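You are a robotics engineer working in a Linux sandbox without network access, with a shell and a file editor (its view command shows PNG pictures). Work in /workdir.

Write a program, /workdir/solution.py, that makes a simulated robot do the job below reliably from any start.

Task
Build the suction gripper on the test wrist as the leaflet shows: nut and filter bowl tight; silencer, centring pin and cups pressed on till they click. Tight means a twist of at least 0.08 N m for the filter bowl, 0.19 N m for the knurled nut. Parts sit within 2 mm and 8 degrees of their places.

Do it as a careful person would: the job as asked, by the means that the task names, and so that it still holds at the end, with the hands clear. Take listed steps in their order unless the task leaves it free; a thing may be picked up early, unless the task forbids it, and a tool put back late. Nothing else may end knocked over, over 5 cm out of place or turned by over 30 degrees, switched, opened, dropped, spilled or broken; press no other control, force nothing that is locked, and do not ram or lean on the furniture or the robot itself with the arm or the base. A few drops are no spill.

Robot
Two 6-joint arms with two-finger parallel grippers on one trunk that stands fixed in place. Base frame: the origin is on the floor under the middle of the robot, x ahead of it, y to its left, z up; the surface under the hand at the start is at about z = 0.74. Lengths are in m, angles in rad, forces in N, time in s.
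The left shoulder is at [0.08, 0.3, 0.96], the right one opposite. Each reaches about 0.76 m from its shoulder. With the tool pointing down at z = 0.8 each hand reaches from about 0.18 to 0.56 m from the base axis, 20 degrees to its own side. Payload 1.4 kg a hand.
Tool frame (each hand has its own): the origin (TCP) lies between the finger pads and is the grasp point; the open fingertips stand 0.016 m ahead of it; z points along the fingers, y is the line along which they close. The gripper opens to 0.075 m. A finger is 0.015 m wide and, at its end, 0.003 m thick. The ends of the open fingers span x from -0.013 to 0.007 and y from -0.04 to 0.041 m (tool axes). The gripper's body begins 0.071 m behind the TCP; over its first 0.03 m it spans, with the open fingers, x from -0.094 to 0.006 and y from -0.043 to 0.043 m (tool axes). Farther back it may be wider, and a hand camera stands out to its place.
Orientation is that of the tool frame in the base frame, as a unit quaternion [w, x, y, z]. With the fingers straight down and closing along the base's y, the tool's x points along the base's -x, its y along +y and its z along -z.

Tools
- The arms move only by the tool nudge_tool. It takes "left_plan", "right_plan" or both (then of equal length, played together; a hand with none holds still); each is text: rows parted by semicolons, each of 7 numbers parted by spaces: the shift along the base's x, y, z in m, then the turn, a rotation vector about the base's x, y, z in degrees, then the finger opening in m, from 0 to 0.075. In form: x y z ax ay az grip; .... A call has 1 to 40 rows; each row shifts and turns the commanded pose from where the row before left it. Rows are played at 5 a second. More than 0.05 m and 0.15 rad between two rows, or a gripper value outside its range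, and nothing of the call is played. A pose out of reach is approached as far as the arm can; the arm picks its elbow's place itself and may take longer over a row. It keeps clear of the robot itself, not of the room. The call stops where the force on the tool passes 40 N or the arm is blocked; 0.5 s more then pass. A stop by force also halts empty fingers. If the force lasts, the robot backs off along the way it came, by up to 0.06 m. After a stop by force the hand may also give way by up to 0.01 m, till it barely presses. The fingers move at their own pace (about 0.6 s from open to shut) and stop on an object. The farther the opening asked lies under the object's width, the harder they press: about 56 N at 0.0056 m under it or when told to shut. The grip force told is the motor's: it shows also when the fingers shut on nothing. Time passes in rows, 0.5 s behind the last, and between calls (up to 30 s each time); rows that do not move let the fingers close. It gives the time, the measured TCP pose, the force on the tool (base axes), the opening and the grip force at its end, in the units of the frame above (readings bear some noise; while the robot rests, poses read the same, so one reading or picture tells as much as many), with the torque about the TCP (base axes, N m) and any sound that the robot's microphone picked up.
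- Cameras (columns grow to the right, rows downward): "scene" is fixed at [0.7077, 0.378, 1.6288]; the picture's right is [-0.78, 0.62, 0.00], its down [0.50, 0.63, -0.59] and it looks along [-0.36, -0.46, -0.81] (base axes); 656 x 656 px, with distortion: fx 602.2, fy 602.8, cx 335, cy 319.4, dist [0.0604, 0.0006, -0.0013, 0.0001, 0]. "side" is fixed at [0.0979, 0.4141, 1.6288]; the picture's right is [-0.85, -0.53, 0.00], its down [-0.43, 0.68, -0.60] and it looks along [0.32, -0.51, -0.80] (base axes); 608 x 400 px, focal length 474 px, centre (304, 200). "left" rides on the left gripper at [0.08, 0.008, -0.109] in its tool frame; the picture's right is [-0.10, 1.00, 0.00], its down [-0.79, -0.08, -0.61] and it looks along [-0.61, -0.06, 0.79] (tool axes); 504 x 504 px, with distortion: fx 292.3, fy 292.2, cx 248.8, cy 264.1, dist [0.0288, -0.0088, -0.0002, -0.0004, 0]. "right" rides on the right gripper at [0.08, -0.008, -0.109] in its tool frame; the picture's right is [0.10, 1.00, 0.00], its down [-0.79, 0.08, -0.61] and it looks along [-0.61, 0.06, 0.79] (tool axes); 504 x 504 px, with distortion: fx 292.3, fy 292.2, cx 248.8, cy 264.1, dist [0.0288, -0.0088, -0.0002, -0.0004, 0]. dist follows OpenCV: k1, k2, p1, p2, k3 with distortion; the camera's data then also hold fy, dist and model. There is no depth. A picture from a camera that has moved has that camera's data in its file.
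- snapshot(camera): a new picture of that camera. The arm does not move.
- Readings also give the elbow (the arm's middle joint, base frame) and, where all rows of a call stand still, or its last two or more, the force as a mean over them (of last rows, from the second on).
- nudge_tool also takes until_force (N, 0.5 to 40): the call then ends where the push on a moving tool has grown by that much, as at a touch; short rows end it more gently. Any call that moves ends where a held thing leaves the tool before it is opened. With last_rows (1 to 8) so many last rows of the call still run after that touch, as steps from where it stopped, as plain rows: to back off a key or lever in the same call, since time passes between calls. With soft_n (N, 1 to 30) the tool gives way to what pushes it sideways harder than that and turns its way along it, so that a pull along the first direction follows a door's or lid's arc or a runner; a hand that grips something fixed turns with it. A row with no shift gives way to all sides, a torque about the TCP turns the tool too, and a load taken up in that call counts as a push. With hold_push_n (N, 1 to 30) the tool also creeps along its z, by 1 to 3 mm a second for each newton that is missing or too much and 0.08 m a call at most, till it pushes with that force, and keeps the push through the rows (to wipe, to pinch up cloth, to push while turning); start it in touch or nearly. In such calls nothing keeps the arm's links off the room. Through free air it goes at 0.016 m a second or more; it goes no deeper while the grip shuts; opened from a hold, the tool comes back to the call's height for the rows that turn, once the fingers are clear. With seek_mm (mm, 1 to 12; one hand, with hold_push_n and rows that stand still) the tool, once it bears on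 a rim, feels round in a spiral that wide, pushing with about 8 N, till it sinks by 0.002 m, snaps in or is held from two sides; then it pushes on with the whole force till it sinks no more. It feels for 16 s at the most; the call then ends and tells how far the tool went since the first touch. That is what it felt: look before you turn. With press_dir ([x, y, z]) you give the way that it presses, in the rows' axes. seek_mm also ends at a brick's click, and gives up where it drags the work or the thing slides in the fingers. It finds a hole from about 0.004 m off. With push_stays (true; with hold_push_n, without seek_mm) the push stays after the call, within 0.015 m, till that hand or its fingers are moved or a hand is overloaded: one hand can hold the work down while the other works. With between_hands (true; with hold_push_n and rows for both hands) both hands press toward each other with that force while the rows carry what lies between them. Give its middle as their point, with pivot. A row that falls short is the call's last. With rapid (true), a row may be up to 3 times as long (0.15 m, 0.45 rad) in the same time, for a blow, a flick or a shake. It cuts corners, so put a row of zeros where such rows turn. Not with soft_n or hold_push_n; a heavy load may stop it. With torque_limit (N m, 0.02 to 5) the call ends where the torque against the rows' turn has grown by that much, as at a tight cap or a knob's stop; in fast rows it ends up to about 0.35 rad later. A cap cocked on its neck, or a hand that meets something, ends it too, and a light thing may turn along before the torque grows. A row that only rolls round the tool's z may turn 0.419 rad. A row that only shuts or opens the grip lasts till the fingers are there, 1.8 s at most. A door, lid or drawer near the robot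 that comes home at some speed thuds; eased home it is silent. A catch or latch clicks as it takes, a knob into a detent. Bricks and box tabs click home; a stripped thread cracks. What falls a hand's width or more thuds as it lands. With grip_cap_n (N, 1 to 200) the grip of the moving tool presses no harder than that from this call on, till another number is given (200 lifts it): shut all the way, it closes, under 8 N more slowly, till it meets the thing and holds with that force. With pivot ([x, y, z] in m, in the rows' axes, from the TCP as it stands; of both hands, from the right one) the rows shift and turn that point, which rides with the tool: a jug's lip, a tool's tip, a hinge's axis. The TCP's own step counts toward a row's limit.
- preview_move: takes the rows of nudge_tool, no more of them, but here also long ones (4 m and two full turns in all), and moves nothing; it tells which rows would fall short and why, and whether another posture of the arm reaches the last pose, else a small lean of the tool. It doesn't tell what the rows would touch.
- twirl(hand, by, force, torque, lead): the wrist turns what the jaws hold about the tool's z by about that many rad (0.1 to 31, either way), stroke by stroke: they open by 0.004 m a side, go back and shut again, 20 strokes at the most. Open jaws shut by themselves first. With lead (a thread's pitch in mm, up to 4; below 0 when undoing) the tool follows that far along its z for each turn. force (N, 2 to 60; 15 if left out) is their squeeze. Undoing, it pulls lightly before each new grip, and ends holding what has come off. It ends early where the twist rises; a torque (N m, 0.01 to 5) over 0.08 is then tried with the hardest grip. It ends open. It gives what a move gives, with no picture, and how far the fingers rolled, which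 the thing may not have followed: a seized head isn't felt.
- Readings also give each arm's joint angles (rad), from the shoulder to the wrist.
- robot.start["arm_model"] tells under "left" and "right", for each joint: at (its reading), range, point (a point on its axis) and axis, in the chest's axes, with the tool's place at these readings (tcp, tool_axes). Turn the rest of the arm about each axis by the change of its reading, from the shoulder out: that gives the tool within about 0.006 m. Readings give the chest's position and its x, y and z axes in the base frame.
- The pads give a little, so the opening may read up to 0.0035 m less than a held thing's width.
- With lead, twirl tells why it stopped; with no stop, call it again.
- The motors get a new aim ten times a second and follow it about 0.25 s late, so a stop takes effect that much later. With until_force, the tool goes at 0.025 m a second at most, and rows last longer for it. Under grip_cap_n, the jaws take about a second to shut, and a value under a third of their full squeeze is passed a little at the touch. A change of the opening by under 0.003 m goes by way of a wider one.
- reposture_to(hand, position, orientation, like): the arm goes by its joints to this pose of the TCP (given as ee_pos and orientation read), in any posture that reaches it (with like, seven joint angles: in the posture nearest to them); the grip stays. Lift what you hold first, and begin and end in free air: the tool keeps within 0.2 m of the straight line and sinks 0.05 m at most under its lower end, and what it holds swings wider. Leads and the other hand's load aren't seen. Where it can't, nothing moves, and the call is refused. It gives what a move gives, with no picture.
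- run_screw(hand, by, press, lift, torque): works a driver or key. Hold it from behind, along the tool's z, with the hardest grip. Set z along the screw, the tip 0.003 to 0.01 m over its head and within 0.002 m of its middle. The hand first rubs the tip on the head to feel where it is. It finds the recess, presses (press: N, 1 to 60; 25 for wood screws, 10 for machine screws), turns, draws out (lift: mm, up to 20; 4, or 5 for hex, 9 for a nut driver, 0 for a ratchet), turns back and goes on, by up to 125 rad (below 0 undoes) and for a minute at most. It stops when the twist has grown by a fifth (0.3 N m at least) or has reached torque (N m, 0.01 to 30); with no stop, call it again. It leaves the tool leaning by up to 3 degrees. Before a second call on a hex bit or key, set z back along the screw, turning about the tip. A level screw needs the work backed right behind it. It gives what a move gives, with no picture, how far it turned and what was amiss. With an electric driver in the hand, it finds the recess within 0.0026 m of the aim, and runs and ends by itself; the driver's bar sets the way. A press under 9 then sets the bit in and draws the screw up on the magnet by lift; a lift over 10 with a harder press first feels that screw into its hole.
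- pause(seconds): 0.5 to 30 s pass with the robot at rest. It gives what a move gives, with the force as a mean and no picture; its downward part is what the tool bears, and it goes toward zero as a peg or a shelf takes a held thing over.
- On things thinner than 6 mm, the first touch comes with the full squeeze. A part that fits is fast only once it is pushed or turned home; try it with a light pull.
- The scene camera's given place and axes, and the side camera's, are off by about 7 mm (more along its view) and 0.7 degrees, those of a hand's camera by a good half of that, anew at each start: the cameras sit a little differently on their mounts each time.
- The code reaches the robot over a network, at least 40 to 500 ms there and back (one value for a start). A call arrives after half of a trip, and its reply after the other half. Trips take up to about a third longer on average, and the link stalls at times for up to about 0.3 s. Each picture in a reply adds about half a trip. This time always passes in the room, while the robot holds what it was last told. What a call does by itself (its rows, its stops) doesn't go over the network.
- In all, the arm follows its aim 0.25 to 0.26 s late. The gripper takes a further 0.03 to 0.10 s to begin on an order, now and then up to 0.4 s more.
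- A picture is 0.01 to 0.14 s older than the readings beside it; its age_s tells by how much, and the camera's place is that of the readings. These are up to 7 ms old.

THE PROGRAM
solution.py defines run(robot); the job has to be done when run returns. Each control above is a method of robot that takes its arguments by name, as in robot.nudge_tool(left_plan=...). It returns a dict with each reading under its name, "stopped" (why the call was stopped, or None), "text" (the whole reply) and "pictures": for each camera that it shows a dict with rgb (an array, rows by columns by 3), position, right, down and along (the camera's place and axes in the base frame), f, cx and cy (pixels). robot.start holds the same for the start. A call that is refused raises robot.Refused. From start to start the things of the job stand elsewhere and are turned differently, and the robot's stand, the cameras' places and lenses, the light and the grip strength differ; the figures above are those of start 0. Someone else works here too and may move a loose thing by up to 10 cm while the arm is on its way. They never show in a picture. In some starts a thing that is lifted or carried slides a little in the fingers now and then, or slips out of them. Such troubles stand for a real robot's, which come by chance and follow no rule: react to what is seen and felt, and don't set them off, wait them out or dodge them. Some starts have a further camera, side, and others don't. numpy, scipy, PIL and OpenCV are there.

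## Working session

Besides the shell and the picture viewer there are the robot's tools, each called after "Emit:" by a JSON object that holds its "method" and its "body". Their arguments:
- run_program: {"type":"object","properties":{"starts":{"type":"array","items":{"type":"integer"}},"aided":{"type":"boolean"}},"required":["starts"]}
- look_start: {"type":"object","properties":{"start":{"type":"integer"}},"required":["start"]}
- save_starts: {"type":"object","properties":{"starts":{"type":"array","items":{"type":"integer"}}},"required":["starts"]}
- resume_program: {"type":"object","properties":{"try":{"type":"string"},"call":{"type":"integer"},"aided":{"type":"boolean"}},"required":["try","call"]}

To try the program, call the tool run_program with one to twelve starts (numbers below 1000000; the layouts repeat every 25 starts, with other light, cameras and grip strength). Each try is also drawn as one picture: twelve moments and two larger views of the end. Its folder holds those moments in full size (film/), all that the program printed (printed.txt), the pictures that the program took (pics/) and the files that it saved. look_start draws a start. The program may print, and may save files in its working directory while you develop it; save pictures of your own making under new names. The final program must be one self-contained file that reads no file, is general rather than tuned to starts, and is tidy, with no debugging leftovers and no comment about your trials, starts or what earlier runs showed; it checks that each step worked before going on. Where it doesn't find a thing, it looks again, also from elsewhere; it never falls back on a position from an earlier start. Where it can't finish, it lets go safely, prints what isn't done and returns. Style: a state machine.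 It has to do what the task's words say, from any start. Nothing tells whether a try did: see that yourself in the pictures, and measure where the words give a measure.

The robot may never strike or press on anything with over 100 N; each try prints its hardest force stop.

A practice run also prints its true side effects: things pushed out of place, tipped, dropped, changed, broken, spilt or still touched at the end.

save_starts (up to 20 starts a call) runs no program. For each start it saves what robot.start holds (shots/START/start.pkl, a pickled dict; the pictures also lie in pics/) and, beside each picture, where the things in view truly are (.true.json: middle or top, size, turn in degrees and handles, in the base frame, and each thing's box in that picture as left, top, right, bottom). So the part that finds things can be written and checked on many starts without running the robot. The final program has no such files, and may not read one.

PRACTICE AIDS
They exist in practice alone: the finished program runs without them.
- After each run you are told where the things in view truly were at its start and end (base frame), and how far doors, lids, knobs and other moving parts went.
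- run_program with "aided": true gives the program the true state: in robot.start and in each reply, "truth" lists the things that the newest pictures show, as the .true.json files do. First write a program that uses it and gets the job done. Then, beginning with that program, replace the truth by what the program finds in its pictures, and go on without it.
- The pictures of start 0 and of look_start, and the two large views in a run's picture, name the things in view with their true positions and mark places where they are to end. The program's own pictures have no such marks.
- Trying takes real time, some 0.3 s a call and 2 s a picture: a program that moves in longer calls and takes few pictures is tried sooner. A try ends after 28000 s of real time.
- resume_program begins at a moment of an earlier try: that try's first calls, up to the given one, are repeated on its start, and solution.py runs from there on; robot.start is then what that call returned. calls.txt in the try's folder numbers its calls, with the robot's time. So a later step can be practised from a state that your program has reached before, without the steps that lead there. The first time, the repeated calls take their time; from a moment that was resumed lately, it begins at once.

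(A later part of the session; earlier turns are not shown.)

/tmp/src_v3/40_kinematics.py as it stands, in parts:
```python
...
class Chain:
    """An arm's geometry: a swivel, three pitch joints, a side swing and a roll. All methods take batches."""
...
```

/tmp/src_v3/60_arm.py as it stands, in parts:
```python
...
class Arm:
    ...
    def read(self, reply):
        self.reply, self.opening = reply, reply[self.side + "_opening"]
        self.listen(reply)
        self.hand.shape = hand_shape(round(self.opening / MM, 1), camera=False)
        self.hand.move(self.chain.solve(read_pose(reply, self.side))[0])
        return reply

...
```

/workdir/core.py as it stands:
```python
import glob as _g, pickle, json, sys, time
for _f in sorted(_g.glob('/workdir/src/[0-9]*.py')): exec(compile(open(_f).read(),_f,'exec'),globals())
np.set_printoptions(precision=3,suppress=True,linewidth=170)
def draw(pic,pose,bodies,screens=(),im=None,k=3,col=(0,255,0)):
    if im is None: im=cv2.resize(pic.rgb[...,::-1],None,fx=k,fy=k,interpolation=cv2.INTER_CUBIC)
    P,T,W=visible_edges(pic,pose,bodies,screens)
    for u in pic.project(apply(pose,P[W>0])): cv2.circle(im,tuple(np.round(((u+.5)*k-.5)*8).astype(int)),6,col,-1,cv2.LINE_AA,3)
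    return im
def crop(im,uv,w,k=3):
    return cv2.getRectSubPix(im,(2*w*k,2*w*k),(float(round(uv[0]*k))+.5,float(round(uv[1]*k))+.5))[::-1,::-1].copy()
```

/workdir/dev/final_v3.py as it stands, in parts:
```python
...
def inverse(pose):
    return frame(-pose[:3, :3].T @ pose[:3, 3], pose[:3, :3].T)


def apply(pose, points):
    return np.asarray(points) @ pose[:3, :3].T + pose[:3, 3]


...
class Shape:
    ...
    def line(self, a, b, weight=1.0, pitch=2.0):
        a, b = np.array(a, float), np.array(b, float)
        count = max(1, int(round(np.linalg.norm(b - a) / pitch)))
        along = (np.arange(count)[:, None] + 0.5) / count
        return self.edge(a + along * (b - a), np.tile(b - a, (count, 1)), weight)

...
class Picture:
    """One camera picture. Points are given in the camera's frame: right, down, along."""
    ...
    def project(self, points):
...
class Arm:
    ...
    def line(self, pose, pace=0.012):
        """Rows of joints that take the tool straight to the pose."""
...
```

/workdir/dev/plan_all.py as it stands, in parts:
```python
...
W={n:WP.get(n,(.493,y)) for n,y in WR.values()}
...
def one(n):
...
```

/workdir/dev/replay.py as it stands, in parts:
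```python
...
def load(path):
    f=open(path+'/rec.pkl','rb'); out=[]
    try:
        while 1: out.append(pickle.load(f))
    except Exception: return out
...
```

View /workdir/v/f308b.png

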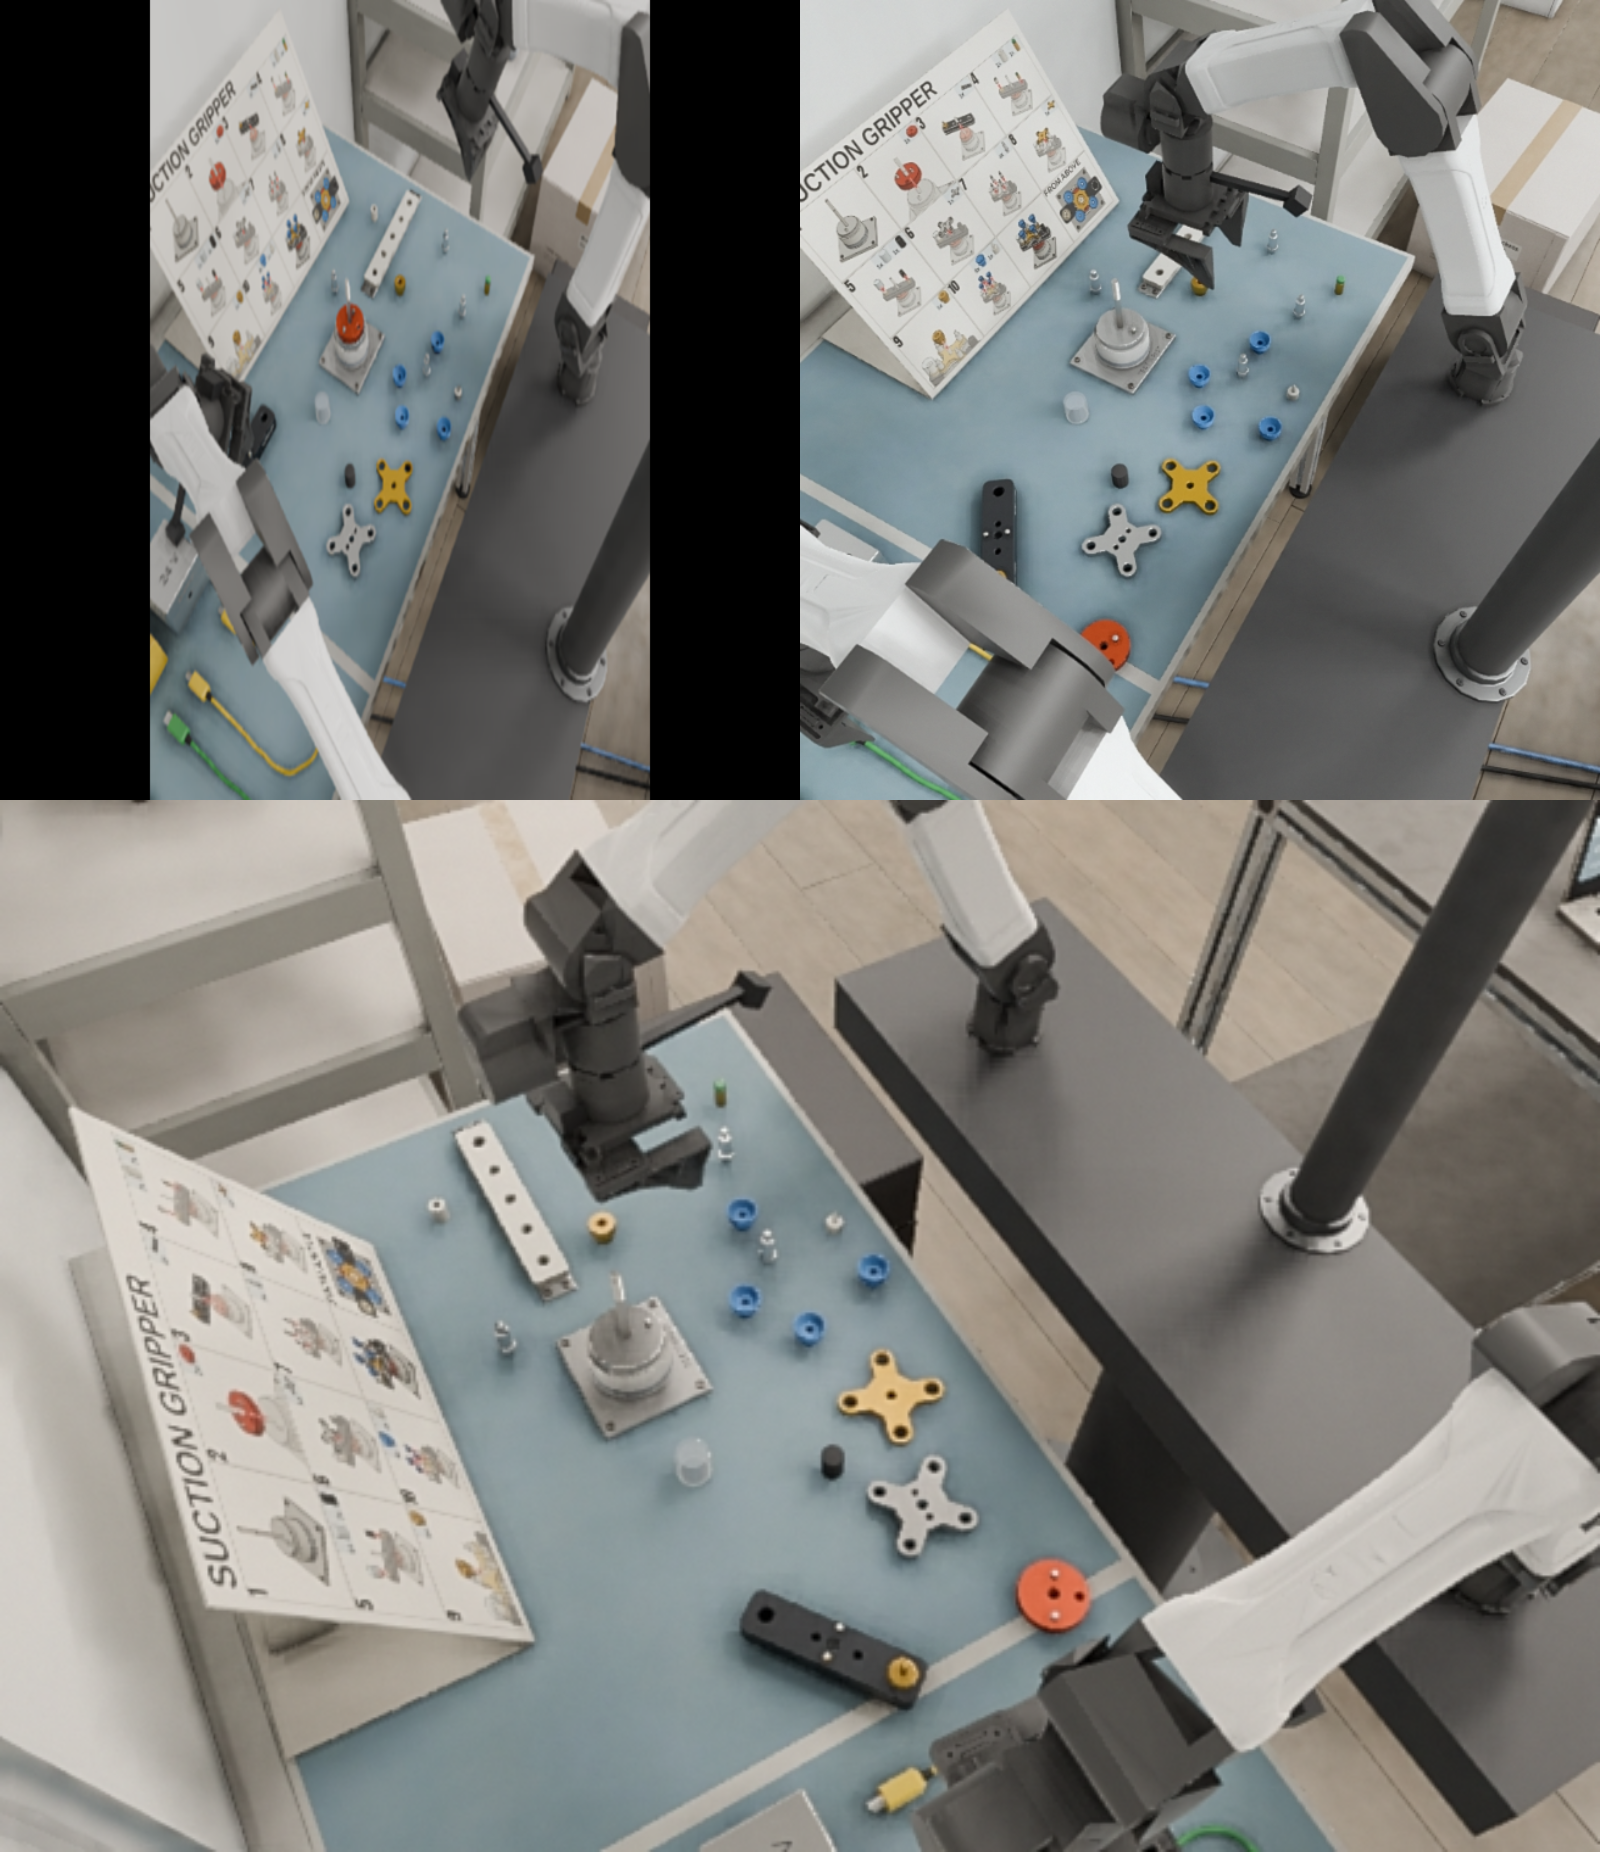

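```bash
cd /workdir; export OMP_NUM_THREADS=1; ls dev; cat dev/ways.py; cat > /tmp/nb.py <<'E'
exec(open('/workdir/core.py').read())
import json,pickle
tiles=[]
for n in range(25):
    st=pickle.load(open(f'/workdir/shots/{n}/start.pkl','rb'))
    T=[]
    for cam in st['pictures']:
        T+=json.load(open(f'/workdir/shots/{n}/pics/000_{cam}.true.json')) if isinstance(json.load(open(f'/workdir/shots/{n}/pics/000_{cam}.true.json')),list) else []
    if n==0: print(json.load(open(f'/workdir/shots/{n}/pics/000_scene.true.json')) if not T else sorted({t['name'] for t in T}))
    print(n,[np.round(Chain(st,s).root,3).tolist() for s in ('left','right')],list(st['pictures']))
E
python /tmp/nb.py | cut -c1-400
```

```text
aid.py
bench.py
c1.py
cams.py
colours.py
crop.py
dbench.py
dropbench.py
dropbench2.py
drops.py
drops2.py
drops3.py
drops4.py
drops5.py
dview.py
e1.py
e2.py
e3.py
e4.py
e5.py
e6.py
ed.py
errstruct.py
fg.py
final_v1.py
final_v2.py
final_v3.py
fitat.py
getdrops.py
getdrops2.py
getviews.py
herr.py
hv.py
hv2.py
jr.py
lags.py
last.py
mock.py
mouth.py
nutyaw.py
ov.py
picreplay.py
plan_all.py
plan_lying.py
prof.py
rec.py
rel.py
replay.py
rolls.py
rp.py
s1.py
s2.py
s3.py
sbench.py
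sdata.py
seval.py
shapefit.py
show.sh
showd.py
showdrops.py
showfits.py
sshow.py
stackest.py
stackyaw.py
sum.sh
sync.py
t1.py
t2.py
t3.py
t4.py
t5.py
t6.py
top.py
trace.py
ways.py
wr.py
wy.py
"""plan_all, with the ways checked too; argument n or n:seed (arm errors and moved parts at random)"""
exec(open('/workdir/dev/plan_all.py').read().split('def one(n)')[0])
def jump(arm,j): arm.hand.move(np.array(j)); arm.aim=arm.joints
def way(c,arm,pose,opening):
    if arm.hand.solve(pose)[1]<.02: return 9
    j=arm.hand.joints_for(pose); short,st=find_way(arm,c.obstacles(),j,max(arm.opening,opening or 0)); jump(arm,j); return short
def one(a):
    n,seed=(list(map(int,a.split(':')))+[0])[:2]
    c=setup(n); w=c.world; s='%5s'%a; t=time.time(); c.unseen=0; rng=np.random.default_rng(seed*100+n)
    if not c.bodies(BOARD): Body(w,BOARD,w.table,frame((W[n][0]+.17,W[n][1]-.02,0),yaw=-90*DEG),spread(1,1))
    for arm in c.arms:
        if seed: arm.hand.errors[0]+=rng.normal(0,Hand.DOUBT[0])
        jump(arm,[0.35 if arm.side=="right" else -0.35,-0.1,1.95,0.9,np.pi/2,0])
    for b in w.things(): b.sure=True
    c.survey()
    while True:
        seat=c.open_seat()
        if not seat: break
        part=None; nm=seat.kind.name.split()[-1][:3]
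        if c.loose(seat.kind):
            try: c.choose(); part=c.part; m=c.move
            except GiveUp as e: s+=' '+nm+':NONE'; part=c.loose(seat.kind)[0]; m=None
            if m:
                arm=m.arm; a1=way(c,arm,shifted(part.pose@m.grasp,UP*HOVER),m.opening)
                at=part.pose[:2,3].round(3); jump(arm,arm.hand.joints_for(part.pose@m.grasp)); part.hand_over(arm.hand,spread(0,0)); arm.load=part; arm.opening=span(part.kind,m.grasp)
                jump(arm,arm.hand.joints_for(arm.clear_of(arm.hand.pose)))
                a2=way(c,arm,shifted(m.goal,UP*(seat.rise if m.home else .025))@inverse(part.local),None)
                jump(arm,arm.hand.joints_for(arm.clear_of(m.goal@inverse(part.local)))); arm.load=None; part.hand_over(w.table,spread(0,0)); arm.opening+=.006
                if max(a1,a2)>.004: s+=' [%s %s %s to %.0f on %.0f]'%(nm,at,tilt(m),a1*1e3,a2*1e3)
            if m and not m.home: part.local=part.kind.settled(inverse(w.table.pose)@m.goal); part.relays+=1; c.early=[p for p in c.early if p is not part or not stands(p.pose)]; s+=' '+part.kind.name.split()[-1][:3]+'>'; continue
        part=part or Body(w,seat.kind,w.table,frame(),spread(1,1))
        part.put(c.carrier_of(seat),seat.local,spread(1,1)); part.seat=seat; seat.part=part; c.seat=seat; c.done()
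    return s+' %ds'%(time.time()-t)
if __name__=='__main__':
    import multiprocessing as mp
    for s in mp.Pool(2).imap(one,sys.argv[1:] or [str(k) for k in range(25)]): print(s,flush=True)
{'time_s': 0.0, 'things': [{'name': 'coupling', 'centre': [0.359, -0.104, 0.749], 'size': [0.056, 0.056, 0.019], 'yaw': -17.0, 'tilt': 0, 'foot_top_z': [0.74, 0.759], 'box': [303, 326, 335, 356]}, {'name': 'ejector body', 'centre': [0.483, 0.121, 0.762], 'size': [0.144, 0.036, 0.044], 'yaw': 28.0, 'tilt': 0, 'foot_top_z': [0.74, 0.784], 'box': [316, 432, 372, 528]}, {'name': 'nozzle cartridge', 'c
0 [[0.06, 0.3, 0.96], [0.06, -0.3, 0.96]] ['scene', 'right', 'left', 'side']
1 [[0.06, 0.3, 0.96], [0.06, -0.3, 0.96]] ['scene', 'right', 'left', 'side']
2 [[0.06, 0.3, 0.96], [0.06, -0.3, 0.96]] ['scene', 'right', 'left', 'side']
3 [[0.06, 0.3, 0.96], [0.06, -0.3, 0.96]] ['scene', 'right', 'left', 'side']
4 [[0.06, 0.3, 0.96], [0.06, -0.3, 0.96]] ['scene', 'right', 'left', 'side']
5 [[0.06, 0.3, 0.96], [0.06, -0.3, 0.96]] ['scene', 'right', 'left', 'side']
6 [[0.06, 0.3, 0.96], [0.06, -0.3, 0.96]] ['scene', 'right', 'left', 'side']
7 [[0.06, 0.3, 0.96], [0.06, -0.3, 0.96]] ['scene', 'right', 'left', 'side']
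8 [[0.06, 0.3, 0.96], [0.06, -0.3, 0.96]] ['scene', 'right', 'left', 'side']
9 [[0.06, 0.3, 0.96], [0.06, -0.3, 0.96]] ['scene', 'right', 'left', 'side']
10 [[0.06, 0.3, 0.96], [0.06, -0.3, 0.96]] ['scene', 'right', 'left', 'side']
11 [[0.06, 0.3, 0.96], [0.06, -0.3, 0.96]] ['scene', 'right', 'left', 'side']
12 [[0.06, 0.3, 0.96], [0.06, -0.3, 0.96]] ['scene', 'right', 'left', 'side']
13 [[0.06, 0.3, 0.96], [0.06, -0.3, 0.96]] ['scene', 'right', 'left', 'side']
14 [[0.06, 0.3, 0.96], [0.06, -0.3, 0.96]] ['scene', 'right', 'left', 'side']
15 [[0.06, 0.3, 0.96], [0.06, -0.3, 0.96]] ['scene', 'right', 'left', 'side']
16 [[0.06, 0.3, 0.96], [0.06, -0.3, 0.96]] ['scene', 'right', 'left', 'side']
17 [[0.06, 0.3, 0.96], [0.06, -0.3, 0.96]] ['scene', 'right', 'left', 'side']
18 [[0.06, 0.3, 0.96], [0.06, -0.3, 0.96]] ['scene', 'right', 'left', 'side']
19 [[0.06, 0.3, 0.96], [0.06, -0.3, 0.96]] ['scene', 'right', 'left', 'side']
20 [[0.06, 0.3, 0.96], [0.06, -0.3, 0.96]] ['scene', 'right', 'left', 'side']
21 [[0.06, 0.3, 0.96], [0.06, -0.3, 0.96]] ['scene', 'right', 'left', 'side']
22 [[0.06, 0.3, 0.96], [0.06, -0.3, 0.96]] ['scene', 'right', 'left', 'side']
23 [[0.06, 0.3, 0.96], [0.06, -0.3, 0.96]] ['scene', 'right', 'left', 'side']
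24 [[0.06, 0.3, 0.96], [0.06, -0.3, 0.96]] ['scene', 'right', 'left', 'side']
```

```bash
cd /workdir; cat src/50_world.py
```

```text
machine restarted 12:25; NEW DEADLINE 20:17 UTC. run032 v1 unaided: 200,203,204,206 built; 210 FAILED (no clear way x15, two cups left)
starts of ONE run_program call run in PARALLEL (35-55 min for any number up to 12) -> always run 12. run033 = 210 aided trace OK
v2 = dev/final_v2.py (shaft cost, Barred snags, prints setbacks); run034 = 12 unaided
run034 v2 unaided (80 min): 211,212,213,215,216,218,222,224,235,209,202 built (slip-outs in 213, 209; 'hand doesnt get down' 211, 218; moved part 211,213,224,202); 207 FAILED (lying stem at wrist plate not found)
# ---------------------------------------------------------------- the world model

FIT_FLOOR = spread(0.12, 0.15)
SIZE_ERROR, MODEL_ERROR, MODEL_SWING = 0.001, 0.003, 0.6 * MM


def depth_error(shape, pose, angle):
    """The step along the line of sight that makes a shape at this pose in a camera look smaller by an angle."""
    ray = shape.middle - inverse(pose)[:3, 3]
    return np.r_[ray * np.linalg.norm(ray) * angle / shape.size, 0, 0, 0]


class World:
    """One Kalman filter over the errors of both arms, of their cameras and of every known thing's pose."""

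    def __init__(self):
        self.covariance = np.zeros((0, 0))
        self.nodes = []
        self.table = Body(self, None, None, frame(UP * TABLE), spread((0, 0, 2), 0))

    def join(self, node, covariance):
        node.states = slice(len(self.covariance), len(self.covariance) + len(covariance))
        self.covariance = block_diag(self.covariance, covariance)
        self.nodes.append(node)

    def things(self):
        return [node for node in self.nodes if getattr(node, "kind", None) and node.known]

    def relation(self, body, viewer):
        """The body's pose as seen from the viewer, and how the filter's states move it."""
        pose = body.pose
        return inverse(viewer.pose) @ pose, adjoint(inverse(pose)) @ (body.rates() - viewer.rates())

    def expect(self, body, viewer):
        """The body's pose in a camera, and the covariance with which a fit will scatter round it."""
        pose, rates = self.relation(body, viewer)
        depth = depth_error(body.shape, pose, SIZE_ERROR)
        return pose, rates @ self.covariance @ rates.T + FIT_FLOOR + np.outer(depth, depth)

    def learn(self, body, viewer, fit, trusted=True):
        """Takes in a fit that began from what expect gave. If it isn't trusted, it corrects that body alone."""
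        pose, rates = self.relation(body, viewer)
        before = self.expect(body, viewer)[1]
        gain = self.covariance @ rates.T @ np.linalg.inv(before)
        spared = (1 - self.own(body).sum(0)) * (not trusted)
        self.correct(gain @ step_between(pose, fit.pose) * (1 - spared),
                     gain @ (before - fit.covariance) @ gain.T * (1 - np.outer(spared, spared)))

    def measure(self, rates, miss, noise):
        """Takes in that some mix of the states is off by miss."""
        gain = self.covariance @ rates.T @ np.linalg.inv(rates @ self.covariance @ rates.T + noise)
        self.correct(gain @ miss, gain @ rates @ self.covariance)

    def correct(self, step, certainty):
        self.covariance = self.covariance - (certainty + certainty.T) / 2
        for node in self.nodes:
            node.correct(step[node.states])

    def transform(self, node, rates, noise):
        """Makes the node's errors a mix of the present states, plus fresh noise."""
        self.covariance[node.states] = rates @ self.covariance
        self.covariance[:, node.states] = self.covariance @ rates.T
        self.covariance[node.states, node.states] += noise

    def own(self, node):
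        return np.eye(node.states.stop - node.states.start, len(self.covariance), node.states.start)


class Body:
    """A frame that rides on a parent: the table, a hand or the test wrist."""

    def __init__(self, world, kind, parent, local, covariance):
        self.world, self.kind, self.parent, self.local = world, kind, parent, local
        self.known, self.sure, self.seat, self.fit = True, False, None, None
        self.hits, self.visits, self.relays, self.merit, self.right_way = 0, 0, 0, 0.0, 1.0
        world.join(self, covariance)

    @property
    def pose(self):
        return self.parent.pose @ self.local if self.parent else self.local

    @property
    def shape(self):
        standing = self.kind is RACK or self.parent is self.world.table and self.local[2, 2] > 0.99
        return self.kind.standing if standing else self.kind.shape

    def rates(self):
        rates = self.parent.rates() if self.parent else np.zeros((6, len(self.world.covariance)))
        rates[:, self.states] += adjoint(self.pose)
        return rates

    def correct(self, step):
        self.local = nudged(self.local, step)

    def hand_over(self, parent, noise):
        """From now on the body rides on another parent."""
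        self.local, rates = self.world.relation(self, parent)
        self.parent = parent
        self.world.transform(self, rates, noise)

    def put(self, parent, local, covariance):
        """Forgets what was known of the body's pose."""
        self.parent, self.local, self.known = parent, local, True
        self.world.transform(self, 0 * self.world.own(self), covariance)

    def doubt(self, noise):
        self.world.covariance[self.states, self.states] += noise


class Semblance(Body):
    """Where a held part seems to be: its model's small faults shift it alike in every picture from that hand."""

    def __init__(self, world):
        super().__init__(world, None, None, np.eye(4), np.zeros((6, 6)))

    @property
    def shape(self):
        return self.parent.shape

    def follow(self, part, camera):
        shape = part.shape
        depth = depth_error(shape, inverse(camera.pose) @ part.pose, MODEL_ERROR)
        swing = np.r_[0, 0, 0, part.local[1, :3]] * MODEL_SWING / shape.size
        self.put(part, np.eye(4), np.outer(depth, depth) + about(shape.middle, np.outer(swing, swing)))


class Hand:
    """The true tool frame. The arm's stand is a little off, and each joint lies off its reading by an offset, a slack
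    that changes as it moves, play that trails its last motion or follows the hand's weight, and sag."""

    SLACK = np.array([0.08, 0.08, 0.08, 0.07, 0.07, 0.08]) * DEG
    USUAL = np.array([[0, 0.35, 0.1, 0, 0, 0.5], [0] * 6, [-0.11, -0.02, -0.01, -0.07, -0.08, -0.09],
                      [0, 0, 0, 0.03, 0.16, 0], [0, 0.33, 0, 0.34, 0.6, 0]]) * DEG
    DOUBT = np.array([[0.8, 0.4, 0.6, 2.6, 2.1, 2.8], SLACK / DEG, [0.04, 0.03, 0.03, 0.04, 0.04, 0.05],
                      [0, 0, 0, 0.05, 0.05, 0], [0, 0.2, 0.15, 0.2, 0.25, 0]]) * DEG
    PLAY = 0.004

    def __init__(self, world, chain, joints):
        self.world, self.chain, self.joints = world, chain, TOOL_DOWN
        self.errors, self.play, self.shape = self.USUAL.copy(), np.zeros(6), None
        self.stand = Body(world, None, None, frame(chain.root, rotation((0, -0.85 * DEG, 0))),
                          spread((10, 2.5, 3), (0.2, 0.35, 0.01)))
        world.join(self, np.diag(self.DOUBT.ravel() ** 2))
        self.correct(np.zeros(self.errors.size))
        tool = frame(self.pose[:3, 3])
        world.measure((adjoint(inverse(tool)) @ self.rates())[:3], chain.pose(TOOL_DOWN)[:3, 3] - tool[:3, 3],
                      np.eye(3) * (4 * MM) ** 2)
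        self.move(joints)

    def causes(self, joints, play):
        pose, points, directions = self.chain.forward(joints)
        levers = -np.cross(directions, apply(pose, (-0.04, 0, -0.1)) - points)[:, 2]
        return np.array([np.ones(6), np.ones(6), play, np.tanh(levers / 0.01), levers / (1, 0.4, 0.3, 0.1, 0.1, 1)])

    def play_after(self, joints):
        return np.clip(self.play + 2 * (joints - self.joints) / self.PLAY, -1, 1)

    def bend(self, joints):
        """How far the joints will lie off their readings once they have gone straight to these."""
        return (self.causes(joints, self.play_after(joints)) * self.errors).sum(0)

    def poses_at(self, joints):
        """About where the tool is for each of many readings."""
        return self.askew @ self.chain.pose(joints + self.bent)

    def solve(self, poses):
        """About what readings belong to each of many tool poses, and the room that they leave."""
        return self.chain.solve(inverse(self.askew) @ poses, self.bent)

    def joints_for(self, pose):
        exact = self.chain.solve(inverse(self.askew) @ pose)[0]
        return exact - self.bend(exact - self.bend(exact - self.bent))

    def move(self, joints):
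        keep = np.ones(self.errors.shape)
        keep[1] = np.exp(-np.abs(joints - self.joints).sum() - 10 * np.minimum(np.abs(joints - self.joints), 0.01))
        noise = np.zeros(self.errors.shape)
        noise[1] = (1 - keep[1] ** 2) * self.SLACK ** 2
        self.world.transform(self, keep.reshape(-1, 1) * self.world.own(self), np.diag(noise.ravel()))
        self.play, self.joints, self.errors = self.play_after(joints), joints, self.errors * keep
        self.correct(np.zeros(self.errors.size))

    def strain(self, amount):
        """Forgets the slack: a load has bent the arm, or has let it go."""
        keep, noise = np.ones(self.errors.shape), np.zeros(self.errors.shape)
        keep[1], noise[1] = 0, (amount * self.SLACK) ** 2
        self.world.transform(self, keep.reshape(-1, 1) * self.world.own(self), np.diag(noise.ravel()))
        self.correct((self.errors * (keep - 1)).ravel())

    def rates(self):
        twists = adjoint(self.askew) @ self.chain.rates(self.joints + self.bent, np.zeros(3))
        rates = self.stand.rates()
        rates[:, self.states] = np.hstack([twists * cause for cause in self.causes(self.joints, self.play)])
        return rates

    def correct(self, step):
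        self.errors = self.errors + step.reshape(self.errors.shape)
        self.askew, self.bent = self.stand.pose @ frame(-self.chain.root), self.bend(self.joints)
        self.pose = self.poses_at(self.joints)
```

```bash
cd /workdir; export OMP_NUM_THREADS=1; cat dev/plan_all.py; cat > /tmp/nb.py <<'E'
exec(open('/workdir/dev/plan_all.py').read().split('def one(n)')[0])
import json,pickle
tiles=[]
for n in range(25):
    st=pickle.load(open(f'/workdir/shots/{n}/start.pkl','rb'))
    row=[]
    for cam in ('scene','side'):
        P=Picture(st['pictures'][cam])
        xs=W[n][0]+np.arange(.3,-.3,-.003); ys=W[n][1]+np.arange(.75,.25,-.003)
        X,Y=np.meshgrid(xs,ys,indexing='ij'); pts=np.stack([X,Y,0*X+.74],-1)
        px=P.project(apply(inverse(P.pose),pts.reshape(-1,3))).reshape(*X.shape,2).astype(np.float32)
        im=cv2.remap(st['pictures'][cam]['rgb'][...,::-1].copy(),px,None,cv2.INTER_LINEAR)
        for y,c in ((.45,(0,0,255)),(.35,(0,255,0))): cv2.line(im,(int((.75-y)/.003),0),(int((.75-y)/.003),200),c,1)
        cv2.putText(im,'%d %.2f'%(n,W[n][1]),(2,12),0,.45,(0,255,255),1); row.append(im)
    tiles.append(np.hstack(row))
cv2.imwrite('/workdir/v/nb.png',np.vstack([np.hstack(tiles[k:k+5]) for k in range(0,25,5)]))
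E
python /tmp/nb.py | cut -c1-400
```

```text
exec(open('/workdir/core.py').read()); exec(open('/workdir/dev/aid.py').read())
import json,glob,pickle
WP={9:(.441,-.351),14:(.493,-.053),18:(.493,.047),24:(.493,-.303)}
W={n:WP.get(n,(.493,y)) for n,y in WR.values()}
BD={2:(.175,.022,5.2),1:(.172,.018,-4.7),20:(.122,-.014,5.1),10:(.168,-.1,-.8),24:(.176,-.104,1),11:(.193,-.021,0),6:(.156,.038,-2.6),14:(.148,-.035,2.5),7:(.185,-.043,-1),18:(.178,-.049,4),9:(.159,-.092,-2.7),19:(.168,-.056,0)}
def truth(n):
    T={}
    for m in (n,n+25):
      for f in glob.glob(f'/workdir/shots/{m}/pics/*.true.json'):
        for t in json.load(open(f))['things']: T[t['name'],tuple(np.round(t['centre'],2))]=t
    return list(T.values())
def setup(n):
    start=pickle.load(open(f'/workdir/shots/{n}/start.pkl','rb')); cell=Job(type('R',(),dict(start=start,pause=lambda **k:start,reposture_to=lambda **k:start,Refused=KeyError))); w=cell.world
    cell.wrist=Body(w,WRIST,w.table,frame((*W[n],0),yaw=-np.pi/2),spread(1,1)); Body(w,RACK,cell.wrist,frame(RACK_PLACE),spread(1,1)); T=truth(n); aided_add(cell,T)
    if n in BD: Body(w,BOARD,w.table,frame((W[n][0]+BD[n][0],W[n][1]+BD[n][1],0),yaw=(BD[n][2]-90)*DEG),spread(1,1))
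    for t in T:
        if t['tilt']>20:
            R=rotation(UP*{1:57,7:74}[n]*DEG)@rotation((0,t['tilt']*DEG,0)); Body(w,STEM,w.table,frame(np.array(t['centre'])-UP*TABLE-R@(0,0,.022),R),spread(1,1))
    return cell
tilt=lambda m:'%s%d'%(m.arm.side[0]+'E'*int(endwise(m.grasp)),round(np.degrees(np.arctan2(-m.grasp[2,0],-m.grasp[2,2]))))
def one(n):
    c=setup(n); w=c.world; s='%2d'%n; t=time.time(); c.unseen=0
    for b in w.things(): b.sure=True
    c.survey()
    while True:
        seat=c.open_seat()
        if not seat: break
        part=None
        if c.loose(seat.kind):
            try: c.choose(); part=c.part; m=c.move
            except GiveUp as e: s+=' '+seat.kind.name.split()[-1][:3]+':NONE'; part=c.loose(seat.kind)[0]; m=None
            if m and (not m.home or m.cost>3): s+=' %s%s:%s!%.0f%s'%(part.kind.name.split()[-1][:3],'*'*(part.kind is not seat.kind),tilt(m),m.cost,'' if m.home else '>' if m.goal[2,2]>.9 else '_')
            if m and not m.home: part.local=part.kind.settled(inverse(w.table.pose)@m.goal); c.early=[p for p in c.early if p is not part or not stands(p.pose)]; continue
        part=part or Body(w,seat.kind,w.table,frame(),spread(1,1))
        part.put(c.carrier_of(seat),seat.local,spread(1,1)); part.seat=seat; seat.part=part; c.seat=seat; c.done()
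    return s+' %ds'%(time.time()-t)
if __name__=='__main__':
    import multiprocessing as mp
    for s in mp.Pool(2).imap(one,[int(a) for a in sys.argv[1:]] or range(25)): print(s,flush=True)
```

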